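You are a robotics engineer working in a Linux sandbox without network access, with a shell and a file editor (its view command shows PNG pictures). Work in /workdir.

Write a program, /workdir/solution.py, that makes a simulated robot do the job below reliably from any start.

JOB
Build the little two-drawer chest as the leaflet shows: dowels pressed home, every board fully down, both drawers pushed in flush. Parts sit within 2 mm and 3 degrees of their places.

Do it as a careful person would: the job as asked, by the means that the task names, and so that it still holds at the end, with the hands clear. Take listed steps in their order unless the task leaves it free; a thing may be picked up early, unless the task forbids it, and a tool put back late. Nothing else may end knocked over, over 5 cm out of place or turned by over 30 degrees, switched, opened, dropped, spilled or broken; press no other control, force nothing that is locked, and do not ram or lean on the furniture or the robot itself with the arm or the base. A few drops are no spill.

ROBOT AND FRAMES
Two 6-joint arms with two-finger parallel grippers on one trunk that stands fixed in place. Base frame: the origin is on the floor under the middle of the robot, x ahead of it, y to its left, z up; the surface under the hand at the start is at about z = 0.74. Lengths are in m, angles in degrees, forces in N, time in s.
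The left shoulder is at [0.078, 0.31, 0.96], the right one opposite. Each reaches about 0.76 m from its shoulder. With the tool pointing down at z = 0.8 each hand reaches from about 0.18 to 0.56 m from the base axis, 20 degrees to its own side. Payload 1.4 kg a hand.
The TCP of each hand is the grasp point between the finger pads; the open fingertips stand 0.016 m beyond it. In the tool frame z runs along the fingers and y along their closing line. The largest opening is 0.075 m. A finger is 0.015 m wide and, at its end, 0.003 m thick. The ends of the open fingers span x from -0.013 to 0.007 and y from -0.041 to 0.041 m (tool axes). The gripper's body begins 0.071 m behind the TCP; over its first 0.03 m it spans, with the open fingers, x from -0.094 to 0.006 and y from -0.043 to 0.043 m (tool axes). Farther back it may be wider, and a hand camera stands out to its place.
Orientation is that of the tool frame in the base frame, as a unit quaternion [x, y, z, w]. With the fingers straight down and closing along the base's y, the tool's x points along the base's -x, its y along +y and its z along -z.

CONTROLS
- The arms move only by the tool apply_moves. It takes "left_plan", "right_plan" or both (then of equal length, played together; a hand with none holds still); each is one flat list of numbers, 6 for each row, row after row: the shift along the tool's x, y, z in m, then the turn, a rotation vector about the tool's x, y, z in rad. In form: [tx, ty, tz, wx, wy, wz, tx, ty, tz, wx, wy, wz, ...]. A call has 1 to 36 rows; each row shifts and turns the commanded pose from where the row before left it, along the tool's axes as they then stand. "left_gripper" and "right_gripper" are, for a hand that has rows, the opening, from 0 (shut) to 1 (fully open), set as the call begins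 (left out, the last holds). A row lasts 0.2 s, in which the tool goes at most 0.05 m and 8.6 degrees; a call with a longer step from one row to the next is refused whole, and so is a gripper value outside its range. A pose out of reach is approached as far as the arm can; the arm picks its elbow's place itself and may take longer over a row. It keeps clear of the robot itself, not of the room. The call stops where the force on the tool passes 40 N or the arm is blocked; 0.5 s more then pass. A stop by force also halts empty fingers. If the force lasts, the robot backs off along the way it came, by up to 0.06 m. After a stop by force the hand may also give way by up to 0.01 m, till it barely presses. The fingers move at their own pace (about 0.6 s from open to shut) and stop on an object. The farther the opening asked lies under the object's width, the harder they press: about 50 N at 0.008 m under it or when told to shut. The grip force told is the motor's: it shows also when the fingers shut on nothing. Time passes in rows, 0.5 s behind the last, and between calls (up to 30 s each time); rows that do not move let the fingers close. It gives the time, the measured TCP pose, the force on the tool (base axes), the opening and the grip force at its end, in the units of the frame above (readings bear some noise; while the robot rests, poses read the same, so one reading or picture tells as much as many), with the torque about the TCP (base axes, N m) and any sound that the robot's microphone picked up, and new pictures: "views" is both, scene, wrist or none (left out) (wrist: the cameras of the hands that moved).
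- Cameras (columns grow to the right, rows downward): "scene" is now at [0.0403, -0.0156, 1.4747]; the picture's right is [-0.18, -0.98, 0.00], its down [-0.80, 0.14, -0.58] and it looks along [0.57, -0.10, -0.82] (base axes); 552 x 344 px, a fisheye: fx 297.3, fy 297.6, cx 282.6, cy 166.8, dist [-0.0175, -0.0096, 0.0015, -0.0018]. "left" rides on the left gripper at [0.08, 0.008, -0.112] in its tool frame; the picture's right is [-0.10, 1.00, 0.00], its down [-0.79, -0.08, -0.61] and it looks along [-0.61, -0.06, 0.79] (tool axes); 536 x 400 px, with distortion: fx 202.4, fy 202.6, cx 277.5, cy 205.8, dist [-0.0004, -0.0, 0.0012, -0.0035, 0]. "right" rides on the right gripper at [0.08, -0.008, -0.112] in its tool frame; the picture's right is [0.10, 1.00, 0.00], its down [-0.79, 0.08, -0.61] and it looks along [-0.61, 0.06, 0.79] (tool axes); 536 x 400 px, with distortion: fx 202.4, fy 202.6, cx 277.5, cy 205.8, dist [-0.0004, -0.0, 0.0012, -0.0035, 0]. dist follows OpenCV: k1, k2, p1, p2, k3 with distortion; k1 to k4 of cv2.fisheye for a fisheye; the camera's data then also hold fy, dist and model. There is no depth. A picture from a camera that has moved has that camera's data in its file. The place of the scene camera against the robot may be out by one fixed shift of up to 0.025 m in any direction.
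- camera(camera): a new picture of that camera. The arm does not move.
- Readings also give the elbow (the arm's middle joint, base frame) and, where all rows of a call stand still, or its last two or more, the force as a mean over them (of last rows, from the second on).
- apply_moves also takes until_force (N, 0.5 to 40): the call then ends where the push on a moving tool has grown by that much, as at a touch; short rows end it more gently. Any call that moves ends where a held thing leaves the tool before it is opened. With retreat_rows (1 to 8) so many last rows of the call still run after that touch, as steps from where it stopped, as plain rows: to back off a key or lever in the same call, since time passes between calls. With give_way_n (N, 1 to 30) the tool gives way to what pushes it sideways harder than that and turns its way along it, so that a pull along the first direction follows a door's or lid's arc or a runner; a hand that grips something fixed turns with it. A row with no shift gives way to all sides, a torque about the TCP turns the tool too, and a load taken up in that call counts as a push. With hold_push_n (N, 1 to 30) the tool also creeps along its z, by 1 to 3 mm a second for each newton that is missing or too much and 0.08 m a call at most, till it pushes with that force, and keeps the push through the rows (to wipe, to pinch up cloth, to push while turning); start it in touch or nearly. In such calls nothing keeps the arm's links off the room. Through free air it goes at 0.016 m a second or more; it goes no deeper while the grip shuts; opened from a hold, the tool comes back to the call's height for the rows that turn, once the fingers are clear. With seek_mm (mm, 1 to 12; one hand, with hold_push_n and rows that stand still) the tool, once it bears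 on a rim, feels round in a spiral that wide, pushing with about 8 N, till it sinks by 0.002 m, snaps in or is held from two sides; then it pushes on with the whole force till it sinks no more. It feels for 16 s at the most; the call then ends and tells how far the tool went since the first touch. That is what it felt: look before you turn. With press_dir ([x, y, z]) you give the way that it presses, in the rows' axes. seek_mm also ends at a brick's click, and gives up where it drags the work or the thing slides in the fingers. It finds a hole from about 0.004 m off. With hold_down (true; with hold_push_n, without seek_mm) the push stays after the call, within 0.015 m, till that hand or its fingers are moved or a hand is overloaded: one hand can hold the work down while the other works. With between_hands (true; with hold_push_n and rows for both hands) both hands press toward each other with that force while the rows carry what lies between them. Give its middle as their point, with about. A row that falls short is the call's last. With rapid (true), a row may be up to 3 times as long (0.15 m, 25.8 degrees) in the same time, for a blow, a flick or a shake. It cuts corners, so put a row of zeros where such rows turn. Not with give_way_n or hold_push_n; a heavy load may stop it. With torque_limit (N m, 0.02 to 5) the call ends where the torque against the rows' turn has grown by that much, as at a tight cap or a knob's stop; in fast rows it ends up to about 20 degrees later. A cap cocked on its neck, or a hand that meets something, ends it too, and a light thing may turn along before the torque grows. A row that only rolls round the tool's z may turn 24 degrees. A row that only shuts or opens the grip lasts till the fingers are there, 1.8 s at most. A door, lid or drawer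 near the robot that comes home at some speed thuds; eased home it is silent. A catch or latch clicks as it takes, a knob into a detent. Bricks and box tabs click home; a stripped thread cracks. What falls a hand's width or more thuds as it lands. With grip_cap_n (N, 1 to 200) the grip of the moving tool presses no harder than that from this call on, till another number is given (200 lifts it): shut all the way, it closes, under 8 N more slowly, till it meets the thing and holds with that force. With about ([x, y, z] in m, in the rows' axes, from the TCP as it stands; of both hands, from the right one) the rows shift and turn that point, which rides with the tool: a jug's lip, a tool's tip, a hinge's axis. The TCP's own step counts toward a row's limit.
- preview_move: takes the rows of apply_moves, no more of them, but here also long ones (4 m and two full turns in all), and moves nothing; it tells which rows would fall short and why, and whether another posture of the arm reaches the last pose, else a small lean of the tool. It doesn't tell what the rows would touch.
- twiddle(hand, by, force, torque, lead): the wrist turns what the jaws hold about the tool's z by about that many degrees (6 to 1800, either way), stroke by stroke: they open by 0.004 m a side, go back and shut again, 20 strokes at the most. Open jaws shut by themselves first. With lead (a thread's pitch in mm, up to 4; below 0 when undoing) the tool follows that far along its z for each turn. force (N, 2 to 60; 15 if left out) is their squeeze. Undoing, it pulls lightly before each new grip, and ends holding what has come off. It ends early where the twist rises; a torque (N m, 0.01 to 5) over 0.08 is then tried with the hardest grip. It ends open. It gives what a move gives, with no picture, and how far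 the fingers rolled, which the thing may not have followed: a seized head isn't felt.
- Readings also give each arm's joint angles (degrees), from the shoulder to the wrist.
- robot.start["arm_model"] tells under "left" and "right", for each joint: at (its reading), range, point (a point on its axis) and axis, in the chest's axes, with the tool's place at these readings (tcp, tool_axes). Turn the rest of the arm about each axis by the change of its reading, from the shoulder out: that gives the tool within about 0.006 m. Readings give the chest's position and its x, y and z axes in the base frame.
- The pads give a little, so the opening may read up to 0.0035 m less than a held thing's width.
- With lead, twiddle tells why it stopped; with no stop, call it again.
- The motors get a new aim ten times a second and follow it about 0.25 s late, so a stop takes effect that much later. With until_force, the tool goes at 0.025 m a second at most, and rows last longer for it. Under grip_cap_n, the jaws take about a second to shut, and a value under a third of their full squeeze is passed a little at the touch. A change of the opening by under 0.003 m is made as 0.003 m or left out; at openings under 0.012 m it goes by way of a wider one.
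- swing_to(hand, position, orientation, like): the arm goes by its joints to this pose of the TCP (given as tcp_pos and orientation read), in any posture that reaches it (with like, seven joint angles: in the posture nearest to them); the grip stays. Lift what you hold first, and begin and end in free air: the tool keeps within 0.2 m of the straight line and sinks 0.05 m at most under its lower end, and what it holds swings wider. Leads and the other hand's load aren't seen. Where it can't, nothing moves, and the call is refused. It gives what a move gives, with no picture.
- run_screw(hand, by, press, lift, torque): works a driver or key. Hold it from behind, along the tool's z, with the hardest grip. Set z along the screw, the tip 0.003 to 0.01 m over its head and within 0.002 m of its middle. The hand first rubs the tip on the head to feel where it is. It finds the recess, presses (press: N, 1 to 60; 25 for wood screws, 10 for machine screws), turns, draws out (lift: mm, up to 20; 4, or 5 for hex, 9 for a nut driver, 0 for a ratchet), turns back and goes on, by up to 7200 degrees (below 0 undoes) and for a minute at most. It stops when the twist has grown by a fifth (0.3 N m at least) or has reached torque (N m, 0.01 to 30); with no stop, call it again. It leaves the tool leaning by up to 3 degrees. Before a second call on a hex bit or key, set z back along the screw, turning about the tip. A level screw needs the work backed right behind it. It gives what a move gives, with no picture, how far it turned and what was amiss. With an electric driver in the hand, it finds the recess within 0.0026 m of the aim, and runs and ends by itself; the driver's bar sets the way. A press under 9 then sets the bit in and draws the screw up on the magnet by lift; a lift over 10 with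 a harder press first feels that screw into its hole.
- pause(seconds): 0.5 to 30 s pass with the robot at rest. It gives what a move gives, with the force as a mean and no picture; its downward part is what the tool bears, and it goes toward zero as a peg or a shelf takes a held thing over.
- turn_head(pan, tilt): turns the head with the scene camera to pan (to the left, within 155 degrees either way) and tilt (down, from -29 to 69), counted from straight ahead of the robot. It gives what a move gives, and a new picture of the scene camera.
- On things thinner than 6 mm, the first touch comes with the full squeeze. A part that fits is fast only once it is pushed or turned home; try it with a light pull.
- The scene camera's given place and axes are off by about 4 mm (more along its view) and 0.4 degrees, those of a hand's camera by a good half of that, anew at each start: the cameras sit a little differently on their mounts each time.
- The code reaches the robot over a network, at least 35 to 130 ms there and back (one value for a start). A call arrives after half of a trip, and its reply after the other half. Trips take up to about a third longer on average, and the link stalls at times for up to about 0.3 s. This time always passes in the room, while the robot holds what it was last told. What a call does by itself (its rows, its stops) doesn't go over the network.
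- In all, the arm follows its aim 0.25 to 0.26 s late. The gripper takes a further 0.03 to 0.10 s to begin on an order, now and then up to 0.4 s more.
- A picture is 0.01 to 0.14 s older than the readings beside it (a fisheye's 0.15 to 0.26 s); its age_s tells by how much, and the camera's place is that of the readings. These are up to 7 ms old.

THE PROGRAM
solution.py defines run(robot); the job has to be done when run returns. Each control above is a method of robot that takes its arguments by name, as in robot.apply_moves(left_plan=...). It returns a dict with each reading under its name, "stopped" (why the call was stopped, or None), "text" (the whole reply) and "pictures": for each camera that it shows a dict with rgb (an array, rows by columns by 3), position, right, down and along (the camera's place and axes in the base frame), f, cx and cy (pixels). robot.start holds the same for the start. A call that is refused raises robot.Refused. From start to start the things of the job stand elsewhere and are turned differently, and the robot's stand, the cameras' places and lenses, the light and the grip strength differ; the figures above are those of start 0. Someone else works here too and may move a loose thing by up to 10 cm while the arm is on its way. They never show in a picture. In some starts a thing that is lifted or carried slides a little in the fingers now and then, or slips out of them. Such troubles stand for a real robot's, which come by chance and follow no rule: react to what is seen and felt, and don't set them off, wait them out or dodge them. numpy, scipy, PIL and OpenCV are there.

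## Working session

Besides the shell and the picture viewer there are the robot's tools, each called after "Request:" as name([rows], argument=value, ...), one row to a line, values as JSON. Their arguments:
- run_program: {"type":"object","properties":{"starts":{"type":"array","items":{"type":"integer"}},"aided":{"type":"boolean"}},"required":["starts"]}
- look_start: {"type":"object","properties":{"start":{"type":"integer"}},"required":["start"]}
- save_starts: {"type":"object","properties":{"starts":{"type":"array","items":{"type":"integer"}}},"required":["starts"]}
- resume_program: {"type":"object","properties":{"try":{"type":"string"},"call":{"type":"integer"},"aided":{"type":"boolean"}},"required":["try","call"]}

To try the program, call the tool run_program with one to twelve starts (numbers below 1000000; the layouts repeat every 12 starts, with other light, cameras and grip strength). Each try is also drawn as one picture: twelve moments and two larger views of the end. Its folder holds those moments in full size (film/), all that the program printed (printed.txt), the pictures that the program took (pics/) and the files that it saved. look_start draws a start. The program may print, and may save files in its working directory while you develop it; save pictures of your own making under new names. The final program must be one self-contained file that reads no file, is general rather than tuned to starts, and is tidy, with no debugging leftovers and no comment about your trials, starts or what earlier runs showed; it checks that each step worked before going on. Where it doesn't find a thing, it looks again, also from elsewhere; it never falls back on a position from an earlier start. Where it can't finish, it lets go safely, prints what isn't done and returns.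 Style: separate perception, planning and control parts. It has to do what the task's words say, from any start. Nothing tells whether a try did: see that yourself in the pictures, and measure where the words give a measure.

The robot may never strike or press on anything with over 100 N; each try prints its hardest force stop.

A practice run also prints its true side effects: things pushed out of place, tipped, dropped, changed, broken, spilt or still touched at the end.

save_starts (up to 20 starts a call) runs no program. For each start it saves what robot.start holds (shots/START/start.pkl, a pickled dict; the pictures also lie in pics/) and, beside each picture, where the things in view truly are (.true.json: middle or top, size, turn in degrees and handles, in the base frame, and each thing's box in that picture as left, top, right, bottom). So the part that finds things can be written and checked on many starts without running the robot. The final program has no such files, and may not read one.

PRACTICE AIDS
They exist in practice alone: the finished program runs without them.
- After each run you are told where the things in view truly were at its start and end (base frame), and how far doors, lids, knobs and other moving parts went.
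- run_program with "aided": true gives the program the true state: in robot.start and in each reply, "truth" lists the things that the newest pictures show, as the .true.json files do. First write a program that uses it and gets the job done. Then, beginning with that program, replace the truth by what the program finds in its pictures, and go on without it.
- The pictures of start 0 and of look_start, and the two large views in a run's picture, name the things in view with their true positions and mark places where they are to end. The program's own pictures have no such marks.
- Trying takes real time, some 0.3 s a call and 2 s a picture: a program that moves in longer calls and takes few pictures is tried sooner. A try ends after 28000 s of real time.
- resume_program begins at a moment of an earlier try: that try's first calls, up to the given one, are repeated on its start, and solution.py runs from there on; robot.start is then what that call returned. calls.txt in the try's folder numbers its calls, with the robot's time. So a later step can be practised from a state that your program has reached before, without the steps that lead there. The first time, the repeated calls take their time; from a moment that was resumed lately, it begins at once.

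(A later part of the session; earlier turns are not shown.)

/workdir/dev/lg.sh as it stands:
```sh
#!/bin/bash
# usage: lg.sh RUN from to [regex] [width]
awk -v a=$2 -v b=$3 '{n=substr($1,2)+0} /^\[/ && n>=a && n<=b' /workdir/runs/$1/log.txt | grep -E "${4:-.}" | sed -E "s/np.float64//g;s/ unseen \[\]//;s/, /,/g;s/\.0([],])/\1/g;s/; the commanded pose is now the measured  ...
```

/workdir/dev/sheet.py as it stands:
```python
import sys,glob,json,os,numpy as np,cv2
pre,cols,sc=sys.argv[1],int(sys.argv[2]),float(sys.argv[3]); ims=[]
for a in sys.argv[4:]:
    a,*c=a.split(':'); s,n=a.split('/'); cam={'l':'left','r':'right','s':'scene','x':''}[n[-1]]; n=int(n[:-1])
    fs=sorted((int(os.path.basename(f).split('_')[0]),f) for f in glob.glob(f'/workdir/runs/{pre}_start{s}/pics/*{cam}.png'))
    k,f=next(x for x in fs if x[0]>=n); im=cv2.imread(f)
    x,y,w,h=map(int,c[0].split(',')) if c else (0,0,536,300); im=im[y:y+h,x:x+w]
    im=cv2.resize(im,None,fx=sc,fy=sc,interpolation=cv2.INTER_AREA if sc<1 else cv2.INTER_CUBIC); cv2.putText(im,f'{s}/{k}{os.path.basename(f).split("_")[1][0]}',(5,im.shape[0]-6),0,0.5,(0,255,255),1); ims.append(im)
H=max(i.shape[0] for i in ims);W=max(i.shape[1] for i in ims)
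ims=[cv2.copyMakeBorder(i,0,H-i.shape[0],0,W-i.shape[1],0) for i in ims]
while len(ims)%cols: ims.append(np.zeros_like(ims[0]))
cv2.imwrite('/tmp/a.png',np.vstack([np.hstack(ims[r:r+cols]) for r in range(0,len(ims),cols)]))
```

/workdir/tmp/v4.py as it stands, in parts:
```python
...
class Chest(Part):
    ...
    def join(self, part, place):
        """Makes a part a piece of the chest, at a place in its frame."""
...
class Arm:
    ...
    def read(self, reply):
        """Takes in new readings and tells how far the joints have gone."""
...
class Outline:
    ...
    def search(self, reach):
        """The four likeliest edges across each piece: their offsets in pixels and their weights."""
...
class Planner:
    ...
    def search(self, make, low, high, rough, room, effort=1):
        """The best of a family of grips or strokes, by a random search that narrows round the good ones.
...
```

```bash
cd /workdir && grep "'glide',d.name" dev/hooks.py | cut -c150-420; dev/lg.sh 051_start229 795 872 'glide|hover|lower|TROUB|take|misfit' 170; echo; dev/lg.sh 051_start231 675 734 'glide|hover|lower|TROUB|take|misfit' 170
```

```text
.world.chest.pose)@d.pose,BACK_FEET)-np.array([0.057,0,0.092])),P.force[h]) for d in s.world.parts() if d.hand==h and d.name in ('drawer','back') and len(a)>1 and a[1]<0.005])
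809 hover back ([62.7,8.4,102.6],[2.4,2.3,-90.5]) ([148,5,139],-1,3) q [-19,47,57,67,37,66]
810 glide back [[7.3,131.2,3.5],[4.5,-117.5,-7.9]] [-2,1,0]
811 glide back [[7.4,124.3,3],[4,-124.4,-7.7]] [-5,1,0]
812 glide back [[6.9,126,4],[-1.8,-122.5,-8]] [4,-1,0]
814 glide back [[5.6,123.4,2.7],[-0.1,-125.2,-9.5]] [-7,2,-2]
815 glide back [[4.1,123.1,-1.2],[-0.5,-125.5,-15]] [5,-1,4]
816 glide back [[-4.3,124.5,-0.5],[-0.1,-124,-15.3]] [-4,1,-2]
817 glide back [[-2.7,128.4,-3],[0.9,-120.1,-18.5]] [-6,1,2]
818 glide back [[-3.9,125.2,-3.7],[-0.6,-123.4,-17.4]] [0,0,-2]
819 glide back [[-2.7,125.2,-5.5],[-0.3,-123.5,-17.5]] [-6,1,2]
821 glide back [[-1.8,127.9,-12.1],[0.5,-121.1,-15.1]] [4,-1,3]
821 lower back 60.0 stays 1.7 ([56.3,3.4,78.4],[0.4,0.7,-89.5]) [4,-1,3]
822 TROUBLE the back has not found its grooves
845 hover back ([63.1,8.4,100.5],[2.4,2.4,-90.3]) ([148,6,137],-1,3) q [-17,45,62,62,42,66]
846 glide back [[9.3,131.9,4.4],[7.9,-116.7,-8]] [-3,0,0]
847 glide back [[5.8,126.5,1.8],[3.5,-122.2,-10.6]] [4,-1,1]
848 glide back [[6.6,126.4,4.4],[-2.2,-122.1,-9.2]] [1,0,0]
850 glide back [[4.8,124.1,2.9],[-1.1,-124.4,-10.1]] [6,-1,0]
851 glide back [[3.8,121.7,-0.1],[-0.6,-127,-12.5]] [4,0,1]
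852 glide back [[-4,123.2,-0],[-0,-125.5,-12.8]] [2,0,-1]
853 glide back [[-2.8,125.9,-0.8],[0.6,-122.7,-13.6]] [-6,-1,2]
854 glide back [[-2.3,124.6,-1.6],[-0.8,-124.1,-14.4]] [6,0,1]
855 glide back [[-1.1,124.5,-2.3],[0,-124.2,-15.2]] [-3,0,5]
856 glide back [[2,123.2,-5],[-0.6,-125.5,-16.9]] [-5,1,-2]
857 glide back [[1.9,124.4,-7.6],[-0.6,-124.3,-19.2]] [6,-2,0]
859 glide back [[0.7,125.9,-15.8],[0.2,-123.1,-17.5]] [5,-1,-1]
859 lower back 60.0 stays -1.4 ([57.5,1.4,75.4],[0.4,0.2,-90.1]) [5,-1,-1]
861 glide back [[0.6,124.5,-29.2],[-0.1,-124.5,-29.6]] [-2,-1,1]
861 lower back 45.0 stays 0.9 ([57.2,-0,62.6],[0.2,-0.1,-90.2]) [-2,-1,1]
862 glide back [[0.2,123.8,-51],[-0.8,-125.2,-49.9]] [-1,-1,2]
862 lower back 25.0 stays -0.2 ([56.7,-0.7,41.5],[-0.2,-0.2,-90.2]) [-1,-1,2]
863 glide back [[0.3,123.7,-68.1],[0.2,-125.3,-66.9]] [0,1,1]
863 lower back 8.0 stays -0.2 ([57.2,-0.8,24.5],[-0.2,-0.3,-90]) [0,1,1]
872 == misfit back -0.1 ([57.7,0.3,16.8],[-0.5,0.4,-90.1]) ([143,-1,54],0,0) chest ([85.8,-0.5,0.3],[0,-0.2,-0]) ([85,0,8],0,0)
872 == take top ([-98.5,29,25.1],[-0,0.1,0.2]) ([-100,30,45],0,0) left -1.0 [61.5,7.5,34.1] [ 0.   -0.47 -0.88]

686 hover back ([62.5,8.6,101.2],[2.4,2.3,-90.6]) ([148,7,137],-1,3) q [-26,47,55,57,34,61]
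687 glide back [[9.2,131.6,3.9],[6.4,-117.1,-8.4]] [0,0,1]
688 glide back [[10.2,125,5.4],[7.5,-123.7,-5.8]] [-5,3,-2]
689 glide back [[5.6,127.3,2.9],[-2.3,-121.2,-11.1]] [7,-2,1]
690 glide back [[3.5,127.2,5.3],[-7.8,-121.2,-7.6]] [7,-2,-1]
691 glide back [[4.7,126.3,7.1],[-6.4,-122.1,-5.4]] [1,1,0]
693 glide back [[5.1,124.5,1.4],[-1.2,-124.1,-12.2]] [-1,1,1]
694 glide back [[4.4,123.5,0.2],[-0.8,-125,-14.5]] [5,-2,2]
695 glide back [[-3.4,126.3,-1.9],[0.6,-122.2,-17.8]] [4,-3,3]
696 glide back [[-2.3,128.5,-7.5],[1.4,-120,-22.3]] [4,-2,3]
698 glide back [[-1,129.9,-13.7],[1.5,-119,-17.8]] [4,-3,3]
698 lower back 60.0 stays -0.6 ([57.2,5.5,76.3],[0.8,0.7,-89.4]) [4,-3,3]
699 TROUBLE the back has not found its grooves
711 hover back ([62.7,9.1,102],[2.4,2.2,-90.4]) ([147,7,138],0,3) q [-25,44,63,50,39,60]
712 glide back [[9.2,132.1,4.6],[7.2,-116.6,-6.8]] [-4,1,-1]
713 glide back [[10.3,126,2.9],[6.2,-122.7,-8.3]] [-5,3,-2]
714 glide back [[5.8,124.9,1.5],[-2.4,-123.6,-10.6]] [5,-1,2]
716 glide back [[5.4,124.9,0.8],[-1.4,-123.7,-11.7]] [4,-1,-1]
717 glide back [[4.7,121.2,0.4],[-1.8,-127.4,-12.6]] [3,-1,0]
718 glide back [[-1.7,124.1,-3.3],[1.3,-124.5,-16.9]] [7,-1,1]
719 glide back [[-1.5,124.4,-5.2],[1.2,-124.3,-18.5]] [-6,2,0]
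721 glide back [[-0.4,126.3,-17.6],[0,-122.7,-19]] [5,-3,0]
721 lower back 60.0 stays -3.0 ([56.8,1.8,73.7],[-0.1,0.6,-89.9]) [5,-3,0]
723 glide back [[-0,127.4,-29.5],[0.3,-121.6,-29.6]] [3,-2,-1]
723 lower back 45.0 stays 0.7 ([57.1,2.9,62.4],[0.2,-0.1,-89.9]) [3,-2,-1]
724 glide back [[0.3,124.2,-48.7],[-0.2,-124.8,-47.9]] [-1,1,1]
724 lower back 25.0 stays 2.0 ([57,-0.3,43.7],[0,-0.3,-90.1]) [-1,1,1]
725 glide back [[0.2,124.5,-70.2],[-0.1,-124.5,-69.4]] [-5,2,0]
725 lower back 8.0 stays -2.5 ([57.1,0,22.2],[0,-0.3,-90.1]) [-5,2,0]
734 == misfit back -0.0 ([57.3,-0,16.8],[0,0.1,-89.9]) ([142,0,54],0,0) chest ([85.1,0.3,0.2],[-0.1,-0.1,0.2]) ([85,0,8],0,0)
734 == take top ([-101.5,29.5,25],[-0,-0,-0.1]) ([-102,31,45],0,0) left -1.0 [61.5,7.5,34.1] [ 0.   -0.47 -0.88]
```

```bash
cd /workdir && cat > /tmp/b1.py <<'E'
import re,glob,json,numpy as np
for f in sorted(glob.glob('/workdir/runs/04[6-9]*/log.txt')+glob.glob('/workdir/runs/05[0-4]*/log.txt')):
    L=open(f).read().replace('np.float64','').split('\n'); cur=None
    for l in L:
        m=re.match(r'\[(\d+) \d+s\] (.*)',l)
        if not m: continue
        n,t=int(m[1]),m[2]
        if t.startswith('hover back'): cur=[]; last=n
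        elif cur is not None and t.startswith('glide back'):
            v=json.loads(re.search(r'\[\[.*?\]\]',t)[0]); v=np.array(v); 
            if not cur: ni=int(v[:,2].argmax()); sg=np.sign(v[ni,1])
            cur.append((n-last,v[ni,0],sg*v[ni,1]-124.5,v[ni,2])); last=n
        elif cur is not None and (t.startswith('TROUBLE') or t.startswith('lower back 45')):
            i=[k for k,c in enumerate(cur) if c[0]==2]
            s=cur[i[0]+1:] if i else []
            print(f[14:17],f.split('start')[1][:3],'L' if sg>0 else 'R','FAIL' if t.startswith('TROUBLE') else 'ok  ',' '.join(f'({x:.0f},{y:.0f},{z:.0f})' for _,x,y,z in s[:8] if z>-25), t[8:50] if t.startswith('TROUBLE') and 'its grooves' not in t else '')
            cur=None
E
python3 /tmp/b1.py | sed 's/-0\([,)]\)/0\1/g'
```

```text
046 187 L ok   (4,-2,1) (-1,-2,-1) (-2,0,-9) (-1,-1,-17) 
046 188 R ok   (6,-1,1) (-2,-4,-2) (-2,0,-5) (0,0,-15) 
046 189 L ok   (4,-3,-1) (-3,-2,-4) (-2,-1,-7) (-1,0,-15) 
046 190 R ok   (5,-1,1) (1,-3,0) (1,-3,0) (-3,-3,-4) (-2,0,-6) (0,2,-15) 
046 191 R ok   (5,-2,0) (1,-4,0) (1,-2,-2) (-4,-2,-3) (-3,0,-7) (0,0,-16) 
046 192 L ok   (4,-1,0) (-4,-2,-3) (-2,-1,-3) (-3,-2,-4) (0,-1,-5) (-1,0,-16) 
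046 193 L FAIL  the back has not found the first groove
046 193 L ok   (4,-2,-1) (-2,-2,-5) (-1,-1,-4) (0,2,-17) 
046 194 L FAIL (5,0,1) (1,0,-2) (0,1,-5) (1,4,-13) 
046 194 L FAIL (5,3,0) (2,2,-1) (2,0,-4) (3,3,-13) 
046 194 L FAIL  the back has not found the first groove
046 194 L ok   (4,-2,-1) (-2,-2,-5) (-2,-1,-6) (0,2,-13) 
046 194 L ok   (4,-2,0) (-4,-1,-3) (-3,0,-4) (-5,-1,-3) (-3,0,-6) (-1,0,-13) 
046 195 L FAIL (3,-1,0) (-4,0,-1) (-4,1,-3) (-3,0,-5) (-1,3,-6) (-1,4,-14) 
046 195 L ok   (5,-2,0) (-2,-1,-3) (-2,1,-6) (0,2,-17) 
046 197 L ok   (4,-2,0) (1,-1,-1) (-2,0,-6) (0,1,-17) 
047 198 R ok   (4,-1,0) (-2,0,-3) (-2,2,-5) (-1,2,-18) 
047 199 L ok   (5,-1,-4) (-4,-4,-4) (-3,-1,-5) (-1,1,-18) 
047 200 R ok   (3,-2,1) (-2,-3,-1) (-1,0,-4) (-1,3,-14) 
047 201 L ok   (4,-1,-1) (-3,0,-2) (-2,0,-8) (0,1,-15) 
047 203 R ok   (5,-1,0) (0,-2,-1) (-2,-1,-5) (-1,2,-15) 
047 205 L ok   (4,-1,0) (-3,-2,-2) (-1,-1,-5) (0,1,-12) 
047 206 L ok   (4,-2,-1) (-2,1,-3) (-1,0,-6) (0,1,-16) 
047 207 L FAIL  the back has not found the first groove
047 207 L ok   (5,-2,-2) (-2,-3,-4) (-1,-2,-6) (0,1,-15) 
047 208 L ok   (4,-1,-2) (-3,-2,-4) (-2,-1,-8) (0,0,-14) 
047 209 L FAIL (4,0,1) (2,-1,0) (1,-1,-1) (-7,-3,-3) (-4,-1,-5) (-3,-5,-12) 
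047 209 L ok   (3,-1,-2) (-2,-1,-3) (-1,-1,-6) (0,1,-14) 
051 229 L FAIL (4,-1,-1) (-4,0,0) (-3,4,-3) (-4,1,-4) (-3,1,-6) (-2,3,-12) 
051 229 L ok   (4,-3,0) (-4,-1,0) (-3,1,-1) (-2,0,-2) (-1,0,-2) (2,-1,-5) (2,0,-8) (1,1,-16) 
051 230 L ok   (4,-2,0) (-3,-1,-2) (-1,-1,-4) (-1,0,-17) 
051 231 L FAIL (4,-1,0) (-3,2,-2) (-2,4,-8) (-1,5,-14) 
051 231 L ok   (5,-3,0) (-2,0,-3) (-2,0,-5) (0,2,-18) 
051 232 L ok   (5,-2,0) (-2,0,-3) (-1,0,-5) (0,0,-18) 
051 233 L ok   (5,-3,0) (2,-2,-1) (-2,0,-6) (0,1,-19) 
051 234 R ok   (4,-2,0) (0,-3,-1) (-1,-1,-4) (-1,1,-15) 
051 235 L ok   (4,-1,0) (2,-1,-2) (1,-2,-4) (-8,-2,-2) (-5,0,-5) (-3,-1,-13) 
051 236 R ok   (4,-3,0) (-2,-4,-2) (-2,-1,-5) (0,2,-16) 
051 237 L ok   (4,-2,-1) (-3,-1,-4) (-2,0,-4) (0,1,-18) 
051 238 R ok   (5,-1,0) (-1,-1,-2) (-1,0,-5) (0,2,-17) 
051 240 L ok   (5,-1,0) (-3,-2,-3) (-1,0,-7) (0,1,-16) 
052 235 L ok   (-4,-1,-4) (-2,0,-12) 
052 235 L ok   (4,-2,0) (-4,-2,-3) (-3,0,-5) (0,3,-17) 
052 235 L FAIL (3,-1,-1) (-2,-2,-4) (-2,-2,-6) (0,2,-17) 
052 235 L ok   (5,-2,-1) (-7,-2,-2) (2,3,-6) (1,3,-17) 
053 235 L ok   (-2,0,-3) (1,2,-15) 
054 235 L FAIL (-5,0,-1) spoilt
054 235 L FAIL (5,-1,-1) (-2,-2,-3) (-3,-1,-4) (-4,-2,-3) (-3,-1,-5) (-2,0,-14) 
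054 235 L ok   (4,-2,-1) (-3,-2,-2) (-2,-1,-7) (-1,3,-19) 
```

```bash
cd /workdir && ls runs/059_start1038/pics | grep png | awk -F_ '$1>=1000 && $1<=1090 {printf "%s%s\n", $1, substr($2,1,1)}' | sort -n | tr '\n' ' '; python3 dev/sheet.py 059 4 0.66 1038/1015r 1038/1030r 1038/1037r 1038/1043s:0,0,552,344 1038/1046r 1038/1049s:0,0,552,344 1038/1050s:0,0,552,344 1038/1052r 1038/1056s:0,0,552,344 1038/1058r 1038/1062s:0,0,552,344 1038/1064r; cat src/n_drawers.py | sed -n 1,110p
```

```text
1004l 1007r 1010r 1013r 1016r 1018r 1021r 1025r 1027r 1031r 1033r 1036r 1043s 1045r 1049s 1050s 1052r 1056s 1058r 1062s 1064r 1067r 1070r 1073r 1075r 1077r 1079l 1079r 1083l 1083r 

# ======================================================================================
# The job: the drawers
# ======================================================================================

CHEST_FRONT, BAY_Y, BAY_HALF = -0.0675, 0.06375, 0.0557
DRAWER_REAR = (0.1165, 0, 0.03)
DRAWER_EDGES = np.array([[0, side * BAY_HALF, 0.045] for side in (-1, 1)])
IN_BAY = spread(3, 0.8, 0.2, 0.1, 0.1, 0.7)


def flush(bay):
    return pose((CHEST_FRONT, bay, PLINTH_TOP * MM))


class Drawers:
    """Slides the drawers into the chest and pushes them flush."""

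    def __init__(self, bench):
        self.bench, self.survey, self.rig, self.world, self.plan = bench, bench.survey, bench.rig, bench.world, bench.plan
        self.chest, self.empty, self.bay, self.pushes = self.world.chest, [-BAY_Y, BAY_Y], None, 0
        self.sunken = {}

    def way_in(self, bay):
        """A drawer's places, in the chest's frame, on its way over the rail in front and into a bay.

        It goes in askew, with one corner first, and steps aside until that meets the wall; then the other corner is clear.
        Each row has, in millimetres and degrees: the rear's depth and sidestep, the skew, the front's height and the dip.
        """
        rail, side = (RAILS[1] * MM - self.chest.pose[0, 3] - CHEST_FRONT + DRAWER_REAR[0]) / MM, np.sign(bay)
        way = [(-11, -3, 5, 30.3, 2.5), (-0.5, -3, 5, 30.3, 2.5), (-0.5, 4.5, 5, 30.3, 2.5), (12, 2, 4.5, 30.3, 2.5),
               (30, 0, 0.5, 29.5, 2.5), (rail + 11, 0, 0, 28, 2.5), (rail + 19, 0, 0, 18.5, 0.5), (85, 0, 0, 17.5, 0)]
        return np.array([pose((CHEST_FRONT + depth * MM, bay + side * aside * MM, z * MM), rot_z(-side * skew * DEG))
                         @ pose((-DRAWER_REAR[0], 0, 0), rot_y(dip * DEG)) for depth, aside, skew, z, dip in way])

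    def advance(self):
        """Does the next thing toward one more drawer in its bay."""
        drawers = [drawer for drawer in self.world.drawers if not drawer.home and drawer not in self.sunken]
        drawer = next((drawer for drawer in drawers if drawer.hand or drawer.base), None)
        if drawer is None:
            self.take_next(drawers)
        elif drawer.hand:
            self.slide_in(drawer)
        else:
            self.close(drawer)

    def take_next(self, drawers):
        if not drawers:
            self.survey.relocate()
            raise Trouble('a drawer is missing')
        goals = {bay: self.chest.pose @ self.way_in(bay)[[0, -1]] for bay in self.empty}

        def worth(pair):
            drawer, bay = pair
            direct = self.plan.either(FRONT_GRIPS, [drawer.pose, *goals[bay]], [drawer]).score
            return max(direct, self.plan.either(DRAWER_GRIPS, [drawer.pose], [drawer]).score / 3 - 5)

        drawer, self.bay = max(itertools.product(drawers, self.empty), key=worth)
        self.bench.fetch(drawer, FRONT_GRIPS, goals[self.bay], DRAWER_GRIPS, drawer_places(0.03, np.arange(-90, 91, 30) * DEG))

    def depth(self, drawer):
        return (inverse(self.chest.pose) @ drawer.pose)[0, 3]

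    def lead(self, drawer, place):
        """Moves a held drawer toward a place, and tells how far it stays behind."""
        self.rig.glide(drawer.hand, self.chest.pose @ place @ inverse(drawer.grip), 0.004, point=apply(drawer.grip, DRAWER_REAR))
        return place[0, 3] - self.depth(drawer)

    def back_out(self, drawer, way):
        """Takes a held drawer back along its way in, if it is on that way."""
        if np.linalg.norm((inverse(self.chest.pose) @ drawer.pose - flush(self.bay))[1:3, 3]) < 0.025:
            for place in [*way[::-1], shifted(way[0], (-0.015, 0, 0))]:
                if place[0, 3] < self.depth(drawer) - 0.002:
                    self.lead(drawer, place)
            self.chest.stir(1.5)

    def slide_in(self, drawer):
        hand, chest, way = drawer.hand, self.chest, self.way_in(self.bay)
        self.back_out(drawer, way)
        self.bench.bring(drawer, chest.pose @ shifted(way[0], (-0.008, 0, 0.02)))
        self.survey.watch(drawer, chest.pose @ way[[0, -1]])
        self.bench.hover(drawer, chest, way[0], DRAWER_REAR, chest.pose[:3, 0], 0.001, 0.6 * DEG)
        self.rig.park(other(hand))
        for index, place in enumerate(way[1:]):
            if not any(self.lead(drawer, place) < lag for lag in (0.003, 0.005, 0.008)[:2 + (index > 2)]):
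                raise Trouble('the drawer has caught on its way in')
        self.rig.relax(hand)
        self.rig.release(hand, self.rig.arms[hand].width + 0.008)
        drawer.base, drawer.pose = chest, chest.pose @ pose((self.depth(drawer), self.bay, PLINTH_TOP * MM))
        drawer.doubt(IN_BAY)
        self.rig.rise(hand, 0.045)
        self.rig.look(hand)

    def measure(self, drawer):
        """How far the two edges of a drawer stand out of its bay."""
        picture = self.survey.inspect(drawer)
        # The edges of a drawer that has gone in too far are easily taken for those of the bay.
        starts = [drawer.pose @ pose((deeper, 0, 0)) for deeper in (0, 0.0025, 0.0045)]
        twin = likeliest(picture, drawer, self.world.besides(drawer), starts, spread(1, 0.8, 0.2, 0.1, 0.1, 0.4))
        if self.depth(twin) > CHEST_FRONT + 0.0023:
            drawer.pose = twin.pose
        return CHEST_FRONT - apply(inverse(self.chest.pose) @ drawer.pose, DRAWER_EDGES)[:, 0]

    def close(self, drawer):
        """Pushes on a drawer unless it is flush; one that has gone in too far is left for later, and drawn out again then."""
        self.bay = self.sunken.get(drawer, self.bay)
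        proud = self.measure(drawer)
        if proud.mean() > (0.0009 if self.pushes < 2 else 0.0014):
            self.pushes += 1
```

View /tmp/a.png

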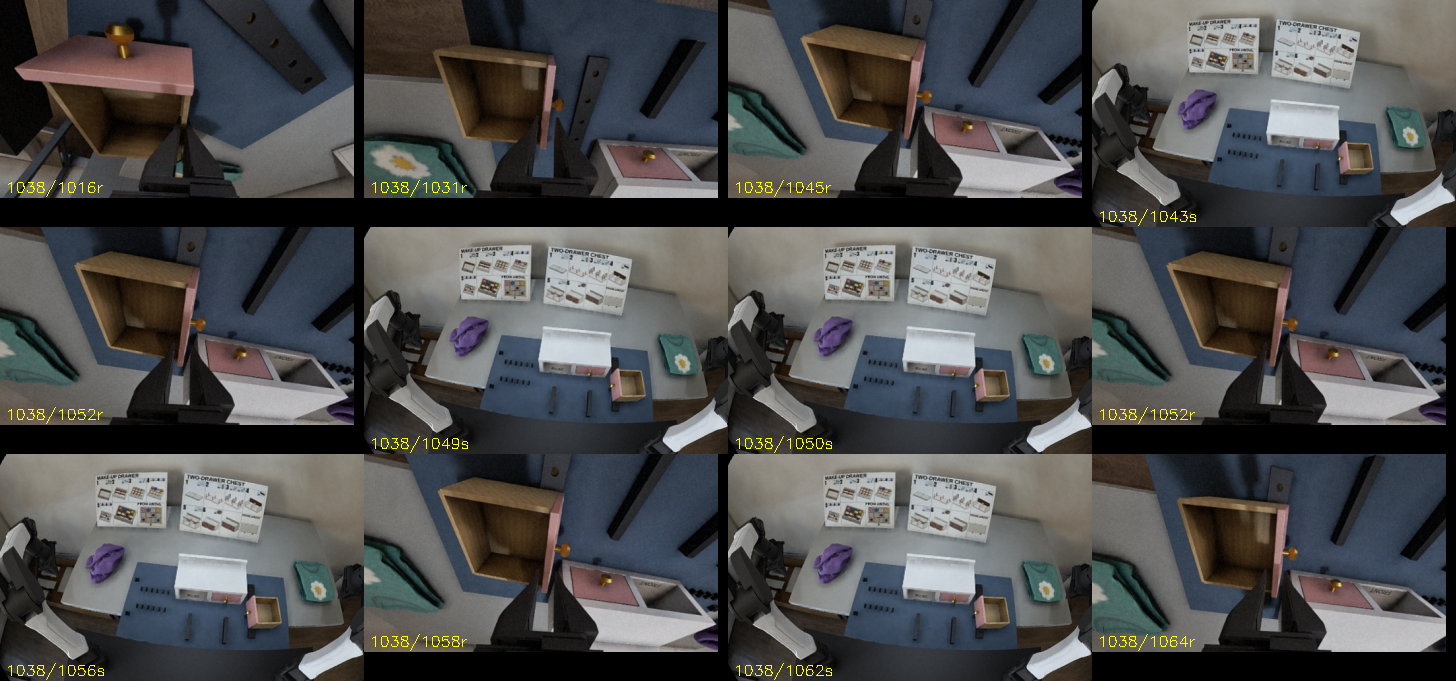

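```bash
cd /workdir && grep -n "def rest" -B22 -A12 src/b_kit.py; grep -n "def track_down" -A26 src/f_search.py; grep -n "def confirm" -A14 src/f_search.py; sed -n 51,72p src/k_board.py; grep -n "    def look(" -A32 src/i_control.py; grep -n "RESTING =\|IN_HAND =" src/*.py;  ls runs/059_start1037/pics | grep png | awk -F_ '$1>=725 && $1<=886 {printf "%s%s\n", $1, substr($2,1,1)}' | sort -n | tr '\n' ' '
```

```text
21-    def __init__(self, name, boxes=(), rounds=(), bulk=(), at=None, edges=True):
22-        self.name = name
23-        self.boxes, self.bulk = ([(np.array(b[0:6:2]) * MM, np.array(b[1:6:2]) * MM, b[6]) for b in group]
24-                                 for group in (boxes, bulk))
25-        self.rounds = [(points * MM, colour) for points, colour in rounds]
26-        self.edges = edges
27-        self.pose = self.taken_from = np.eye(4) if at is None else at
28-        self.cov, self.play = spread(0.4, 0.4, 0.2, 0.1, 0.1, 0.2), RESTING
29-        self.hand = self.grip = self.errand = self.base = None
30-        self.home = self.lost = self.fallen = False
31-
32-    def doubt(self, play, frame=None):
33-        """Sets how uncertain the pose is, along and about the axes of a frame (or of the board, at the part)."""
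34-        local = inverse(self.pose) @ (pose(self.pose[:3, 3]) if frame is None else frame)
35-        turn = np.kron(np.eye(2), local[:3, :3])
36-        turn[:3, 3:] = np.cross(local[:3, 3], local[:3, :3].T).T
37-        self.cov = self.play = turn @ play @ turn.T
38-
39-    def stir(self, size):
40-        """Allows for the part having shifted by so many times its play."""
41-        self.cov = self.cov + size ** 2 * self.play
42-
43:    def rest(self, level):
44-        """Takes the part to stand upright on a level."""
45-        self.pose, self.fallen = pose([*self.pose[:2, 3], level], rot_z(heading(self.pose))), False
46-        self.doubt(RESTING)
47-
48-    def at(self, place):
49-        """A copy at another pose."""
50-        twin = copy.copy(self)
51-        twin.pose = place
52-        return twin
53-
54-    def middle(self):
55-        """The middle of its first box, in its own frame."""
213:def track_down(picture, part, others, places, doubt, share=0.5):
214-    """The pose near one of some places at which a picture shows most of a part's outline, well over a share of it; or None."""
215-    best = 5, None
216-    for place in places:
217-        twin = part.at(place)
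218-        twin.doubt(doubt)
219-        if confirm(picture, twin, others):
220-            looked, found = picture.counts[twin]
221-            best = max(best, (found - share * looked, twin.pose), key=lambda option: option[0])
222-    return best[1]
223-
224-
225-def white_evidence(picture, point):
226-    """Rays of a picture that pass near a point, how far they are free, and how well a white board in their way would fit."""
227-    pixels = np.stack(np.meshgrid(*(np.arange(0, n, 4) for n in picture.size)), axis=-1).reshape(-1, 2)
228-    eye, rays = picture.pose[:3, 3], picture.rays(pixels)
229-    free, box, _ = picture.solids.cast(eye, rays)
230-    r, g, b = log_colours(picture)[pixels[:, 1], pixels[:, 0]].T
231-    white = ramp(g, -1.9, -1.3) * (1 - ramp(b - r, 0.16, 0.28)) * (1 - 0.7 * ramp(r - b, 0.25, 0.45))
232-    gain = np.where(np.isin(picture.solids.colour[box], (WHITE, OTHER)), 0.5 * white - 0.5, 2 * white - 1)
233-    near = (np.linalg.norm(np.cross(unit(rays), point - eye), axis=1) < 0.2) & (free > 0.13) & (np.abs(gain) > 0.1)
234-    return eye, rays[near], free[near], gain[near].astype(np.float32)
235-
236-
237-def upright_match(pictures, evidence, part, around, places):
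238-    """How well an upright at each of some poses explains the white and the wood in some pictures, and rests on other things."""
239-    boxes = Solids([part.at(place) for place in places], bulk=False)
204:def confirm(picture, part, others):
205-    """Fits a newly spotted part to one picture, and tells if its outline is there."""
206-    place, cov = picture.pose, picture.cov
207-    picture.cov = spread(0.1, 0.1, 0.1, 0.03, 0.03, 0.03)
208-    seen = refine([picture], [part], [part], others + picture.blockers)
209-    picture.pose, picture.cov = place, cov
210-    return bool(seen) and picture.counts[part][1] >= 8
211-
212-
213-def track_down(picture, part, others, places, doubt, share=0.5):
214-    """The pose near one of some places at which a picture shows most of a part's outline, well over a share of it; or None."""
215-    best = 5, None
216-    for place in places:
217-        twin = part.at(place)
218-        twin.doubt(doubt)
    def take(self, part, choice, errand=None):
        """Grips a wall of a part from above and lifts the part clear."""
        hand = choice.hand
        self.rig.go(hand, raised(part.pose @ choice.tool, 0.05), choice.opening)
        part.stir(0.7)
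        if part not in self.rig.look(hand)[1]:
            part.lost = True
            raise Trouble(f'the {part.name} is not where it was')
        self.line_up(hand, lambda: part.pose @ choice.tool, 0.028, within=0.0012)
        self.rig.glide(hand, part.pose @ choice.tool)
        self.rig.settle(hand, part.pose @ choice.tool, within=0.0015, tries=2)
        self.rig.look(hand)
        self.pinch(part, choice)
        part.taken_from, part.errand, part.base = part.pose, errand, None
        self.lift(part)
        self.check_hold(part)

    def lift(self, part):
        """Raises a held part until it is out of whatever guides it."""
        for _ in range(3):
            self.rig.rise(part.hand, 0.03)
            if Solids(self.plan.things()).distance(apply(part.pose, part.shell())).min() > 0.002:
231:    def look(self, *hands):
232-        """Takes pictures, also with an onlooker's camera, and refines all by them; tells the pictures and the parts seen."""
233-        pictures = self.pictures(*hands, *[self.onlooker] * (self.onlooker not in (None, *hands)))
234-        blockers = [self.world.room] + [self.plan.hand(hand) for hand in HANDS]
235-        tools = {hand: self.tool(hand) for hand in HANDS}
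236-        parts = self.world.parts()
237-        seen = observe(pictures, parts, blockers)
238-        for picture in pictures:
239-            picture.blockers, picture.solids = blockers, Solids(parts + blockers[1:])
240-            tools[picture.hand] = picture.pose @ self.cal.fingers[picture.hand]
241-            if picture.sound:
242-                self.cal.learn(picture.hand, self.arms[picture.hand].q, self.arms[picture.hand].sense, picture)
243-        for part in seen:
244-            if part.hand:
245-                part.grip = inverse(tools[part.hand]) @ part.pose
246-        self.carry()
247-        return pictures, seen
src/b_kit.py:8:RESTING = spread(1.5, 1.5, 0.1, 0.05, 0.05, 0.8)
src/k_board.py:7:IN_HAND = spread(1.2, 0.3, 1.2, 0.5, 2, 0.4)
src/l_dowels.py:9:DOWEL_IN_HAND = spread(1.5, 0.3, 1.5, 1.5, 5, 1.5)
727l 729l 733l 735l 738l 740l 742l 742r 745l 745r 760l 760r 763l 763r 780l 780r 783l 785l 787l 791r 794l 796l 800l 802l 804l 807l 809l 811l 811r 819l 819r 837l 837r 840r 843l 845l 847l 849l 851l 855s 857l 860l 863l 866l 868l 870l 870r 873l 873r 875l 875r 883l 883r 886l 
```

```bash
cd /workdir && python3 dev/sheet.py 059 4 0.68 1037/745l 1037/745r 1037/760r 1037/763r 1037/780l 1037/780r 1037/783l 1037/787l 1037/791r 1037/796l 1037/819r 1037/837r 1037/840r 1037/845l 1037/875r 1037/883r; sed -n 56,112p src/b_kit.py | cut -c1-150
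```

```text
        return np.mean(self.boxes[0][:2], axis=0)

    def shell(self, spacing=0.015):
        """Points all over the part, in its own frame."""
        return np.vstack([surface(lo, hi, spacing) for lo, hi, _ in self.boxes + self.bulk])


def turned(profile, x=0.0, y=0.0):
    """Points on an upright round piece; the profile lists (height, radius)."""
    a = np.arange(16) * np.pi / 8
    return np.vstack([np.c_[x + r * np.cos(a), y + r * np.sin(a), np.full(16, z)] for z, r in profile])


PEGS = (-42, 30)
PLINTH_TOP = 17
HOLES = [(x, y) for y in (-127.5, 0, 127.5) for x in PEGS]
HOLDER_Y = -178
HOLDER_HOLES = [(x, HOLDER_Y) for x in (-100, -60, -20, 20, 60, 100)]
UPRIGHTS = {'partition': (54.2, 185, 0), 'right side': (67.5, 232, -127.5), 'left side': (67.5, 279, 127.5)}
BACK_Y = 322
RACKS = [(y, 40, 8) for _, y, _ in UPRIGHTS.values()] + [(BACK_Y, 75, 2)]
TABLE = -9
RAILS = (-150, -50)


def make_board():
    """The work board with all that is fixed to it: a dowel holder, rails and clips."""
    rails = [(*RAILS, y - 6, y + 6, 0, 25, BLACK) for y in (-70, 70)]
    clips = [(a * x - 8, a * x + 8, y + b * (half + 3) - 3, y + b * (half + 3) + 3, 0, 16, BLACK)
             for y, x, half in RACKS for a in (-1, 1) for b in (-1, 1)]
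    boxes = [(-180, 180, -350.3, 350.3, -8, -0.7, BLUE), (-120, 120, -193.3, -163, 0.5, 11.3, BLACK)]
    return Part('work board', boxes, bulk=rails + clips)


class Chest(Part):
    """The plinth with all that has come home on it; its frame is under the plinth's middle."""

    def __init__(self):
        holes = [(turned([(PLINTH_TOP, 4.2)], x, y), BLACK) for x, y in HOLES]
        super().__init__('chest', [(-67.4, 67.4, -134.8, 134.8, 2.5, 16.8, WHITE)], holes, at=pose((0.085, 0, 0)))

    def join(self, part, place):
        """Makes a part a piece of the chest, at a place in its frame."""
        boxes, bulk = ([(*np.sort(apply(place, [lo, hi]), axis=0), colour) for lo, hi, colour in group]
                       for group in (part.boxes, part.bulk))
        bare = [(points, colour) for points, colour in self.rounds
                if not any(np.all((lo < points.mean(axis=0)) & (points.mean(axis=0) < hi)) for lo, hi, _ in boxes + bulk)]
        self.rounds = bare + [(apply(place, points), colour) for points, colour in part.rounds]
        self.boxes, self.bulk, part.home = self.boxes + boxes, self.bulk + bulk, True

    def pegs(self):
        """The dowels, pins and knobs alone."""
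        twin = self.at(self.pose)
        twin.boxes = []
        return twin
```

View /tmp/a.png

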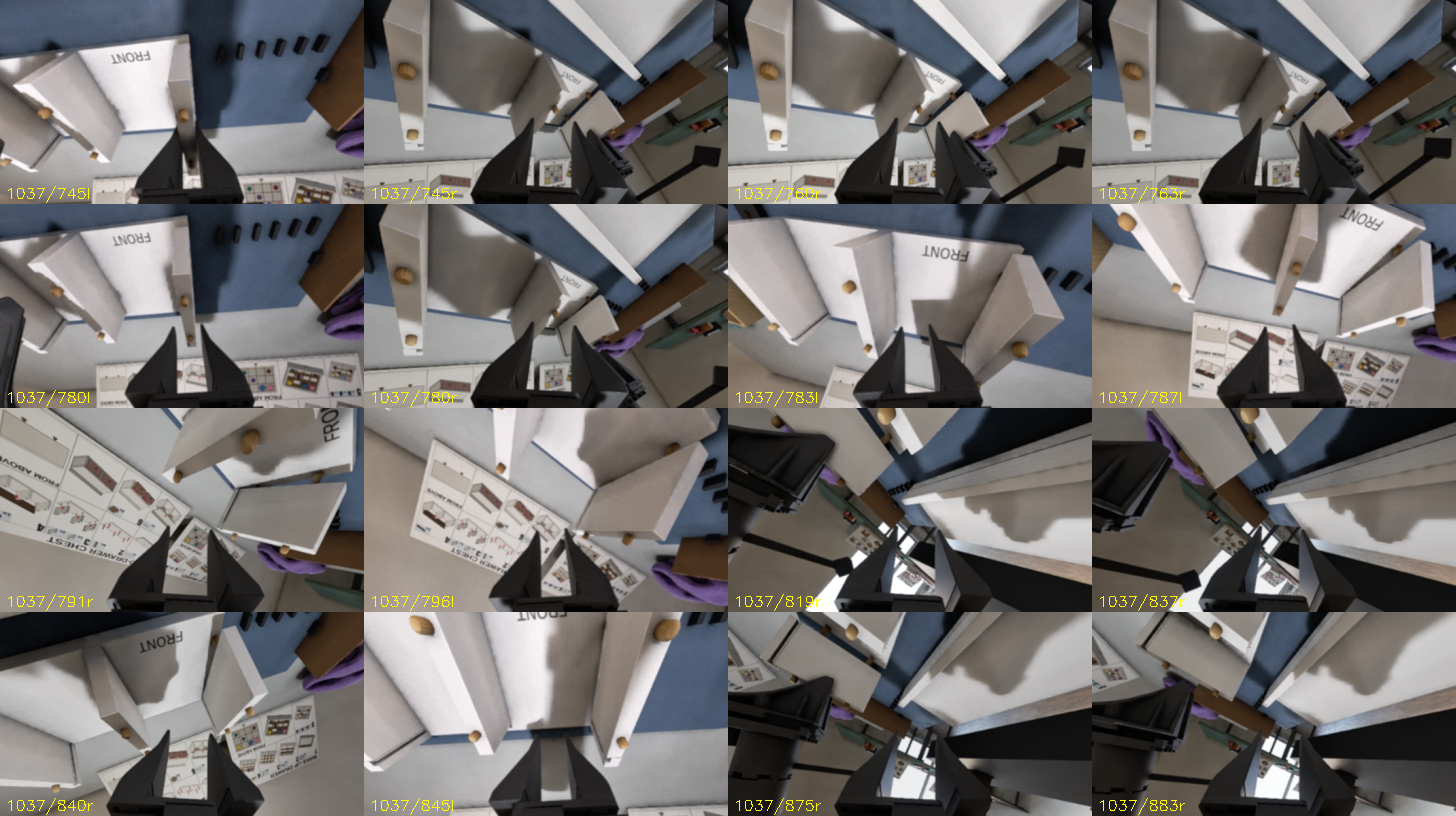

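```bash
cd /workdir && cat dev/ed.py | head -20; grep -n "def things" -A8 src/h_planner.py; grep -n "def besides" -A6 src/b_kit.py; grep -n "def distance" -A12 src/*.py; grep -n "def spot_drawer" -A30 src/f_search.py | cut -c1-160
```

```text
def sub(f,a,b):
    f='/workdir/'+f; s=open(f).read(); assert a in s,(f,a); open(f,'w').write(s.replace(a,b,1))
def cut(f,a,b,new):
    f='/workdir/'+f; s=open(f).read(); i=s.index(a); j=s.index(b,i) if b else len(s); open(f,'w').write(s[:i]+new+s[j:])
import glob as _g
for _f in _g.glob('/workdir/src/[a-z]_*.py'): globals()[_f.split('/')[-1][0].upper()]='src/'+_f.split('/')[-1]
85:    def things(self, ignore=()):
86-        """The room, the robot's trunk, and all that stands on the table."""
87-        return [part for part in [self.world.room, self.trunk(), *self.world.parts()] if not part.hand and part not in ignore]
88-
89-    def space(self, hand):
90-        """The room that a hand has now, with its load, among the things and the other hand."""
91-        beside = [part for part in (self.hand(other(hand)), self.world.load(other(hand))) if part]
92-        return Space(self.things() + beside, self.world.load(hand))
93-
171:    def besides(self, part):
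172-        return [rest for rest in self.parts() if rest is not part]
173-
174-    def spare_hands(self):
175-        """The hands that hold nothing bigger than a dowel."""
176-        return [hand for hand in HANDS if self.load(hand) in (None, *self.dowels)]
177-
src/d_vision.py:112:    def distance(self, points, far=0.04, steep=1.0):
src/d_vision.py-113-        """Signed distance of each point from the nearest box, up to a limit; heights count steep times."""
src/d_vision.py-114-        flat = points.reshape(-1, 3).astype(np.float32)
src/d_vision.py-115-        order = np.argsort(flat[:, 1])
src/d_vision.py-116-        x, y, z = ordered = np.ascontiguousarray(flat[order].T)
src/d_vision.py-117-        least = np.full(len(flat), far, np.float32)
src/d_vision.py-118-        reach = np.einsum('bij,bj->bi', np.abs(self.axes), self.half) + far
src/d_vision.py-119-        low, high = self.middle - reach, self.middle + reach
src/d_vision.py-120-        for b in np.flatnonzero(np.all((high > ordered.min(axis=1)) & (low < ordered.max(axis=1)), axis=1)):
src/d_vision.py-121-            i, j = np.searchsorted(y, np.float32([low[b, 1], high[b, 1]]))
src/d_vision.py-122-            near = i + np.flatnonzero((z[i:j] < high[b, 2]) & (x[i:j] > low[b, 0]) & (x[i:j] < high[b, 0]))
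src/d_vision.py-123-            beyond = np.abs(self.axes[b].T @ (ordered[:, near] - self.middle[b][:, None])) - self.half[b][:, None]
src/d_vision.py-124-            beyond[np.abs(self.axes[b, 2]).argmax()] *= steep
150:def spot_drawer(picture, area):
151-    """The pose at which a drawer best explains what the known things do not; or None."""
152-    eye, rays, like = drawer_evidence(picture, area)
153-    spots = (eye + rays * (0.04 - eye[2]) / rays[:, 2:])[:, :2]
154-    middles = field(0.014, area).reshape(-1, 3)[:, :2]
155-    filled = np.array([like[np.abs(spots - middle).max(axis=1) < 0.04].sum() for middle in middles])
156-    middles = middles[np.argsort(-filled)[:80]]
157-    near = np.abs(spots[:, None] - middles).max(axis=2).min(axis=1) < 0.11
158-    places = np.array([[x, y, a] for x, y in middles for a in np.arange(0, 360, 15) * DEG])
159-    for size in (0.006, 0.004, 0.002, 0):
160-        scores = np.concatenate([drawer_match((eye, rays[near], like[near]), batch)
161-                                 for batch in np.array_split(places, len(places) // 60 + 1)])
162-        best = places[np.argsort(-scores)[:8]]
163-        places = np.repeat(best, 25, axis=0) + np.random.default_rng(0).normal(size=(200, 3)) * [size, size, 14 * size]
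164-        places = np.vstack([best, places])
165-    return pose([*best[0, :2], 0], rot_z(best[0, 2])) @ pose([-0.06, 0, 0]) if scores.max() > 60 else None
166-
167-
168-def spot_dowels(picture, parts, area):
169-    """Poses at which a dowel may stand in the holder or lie on one of the parts or on the table."""
170-    found = []
171-    for x, y in HOLDER_HOLES:
172-        wood, seen = plan_view(picture, np.array([[[x, y, z] for z in (19, 22, 25, 28, 30)]]) * MM)
173-        if seen.min() > 0.1 and wood.mean() > 0.5:
174-            found.append(pose((x * MM, y * MM, 0.018)))
175-    cell, angles = 0.0015, np.arange(0, 180, 12) * DEG
176-    points, open_ = resting_places(parts, area, cell)
177-    wood, seen = plan_view(picture, points)
178-    known = (seen > 0.05) & open_
179-    ring = [(-13, 13, 8, 11), (-13, 13, -11, -8), (19, 23, -5, 5), (-23, -19, -5, 5)]
180-    scores = np.array([cover(wood, known, stencil([(-13, 13, -2.5, 2.5)], angle, cell, 16), 0.2)
```

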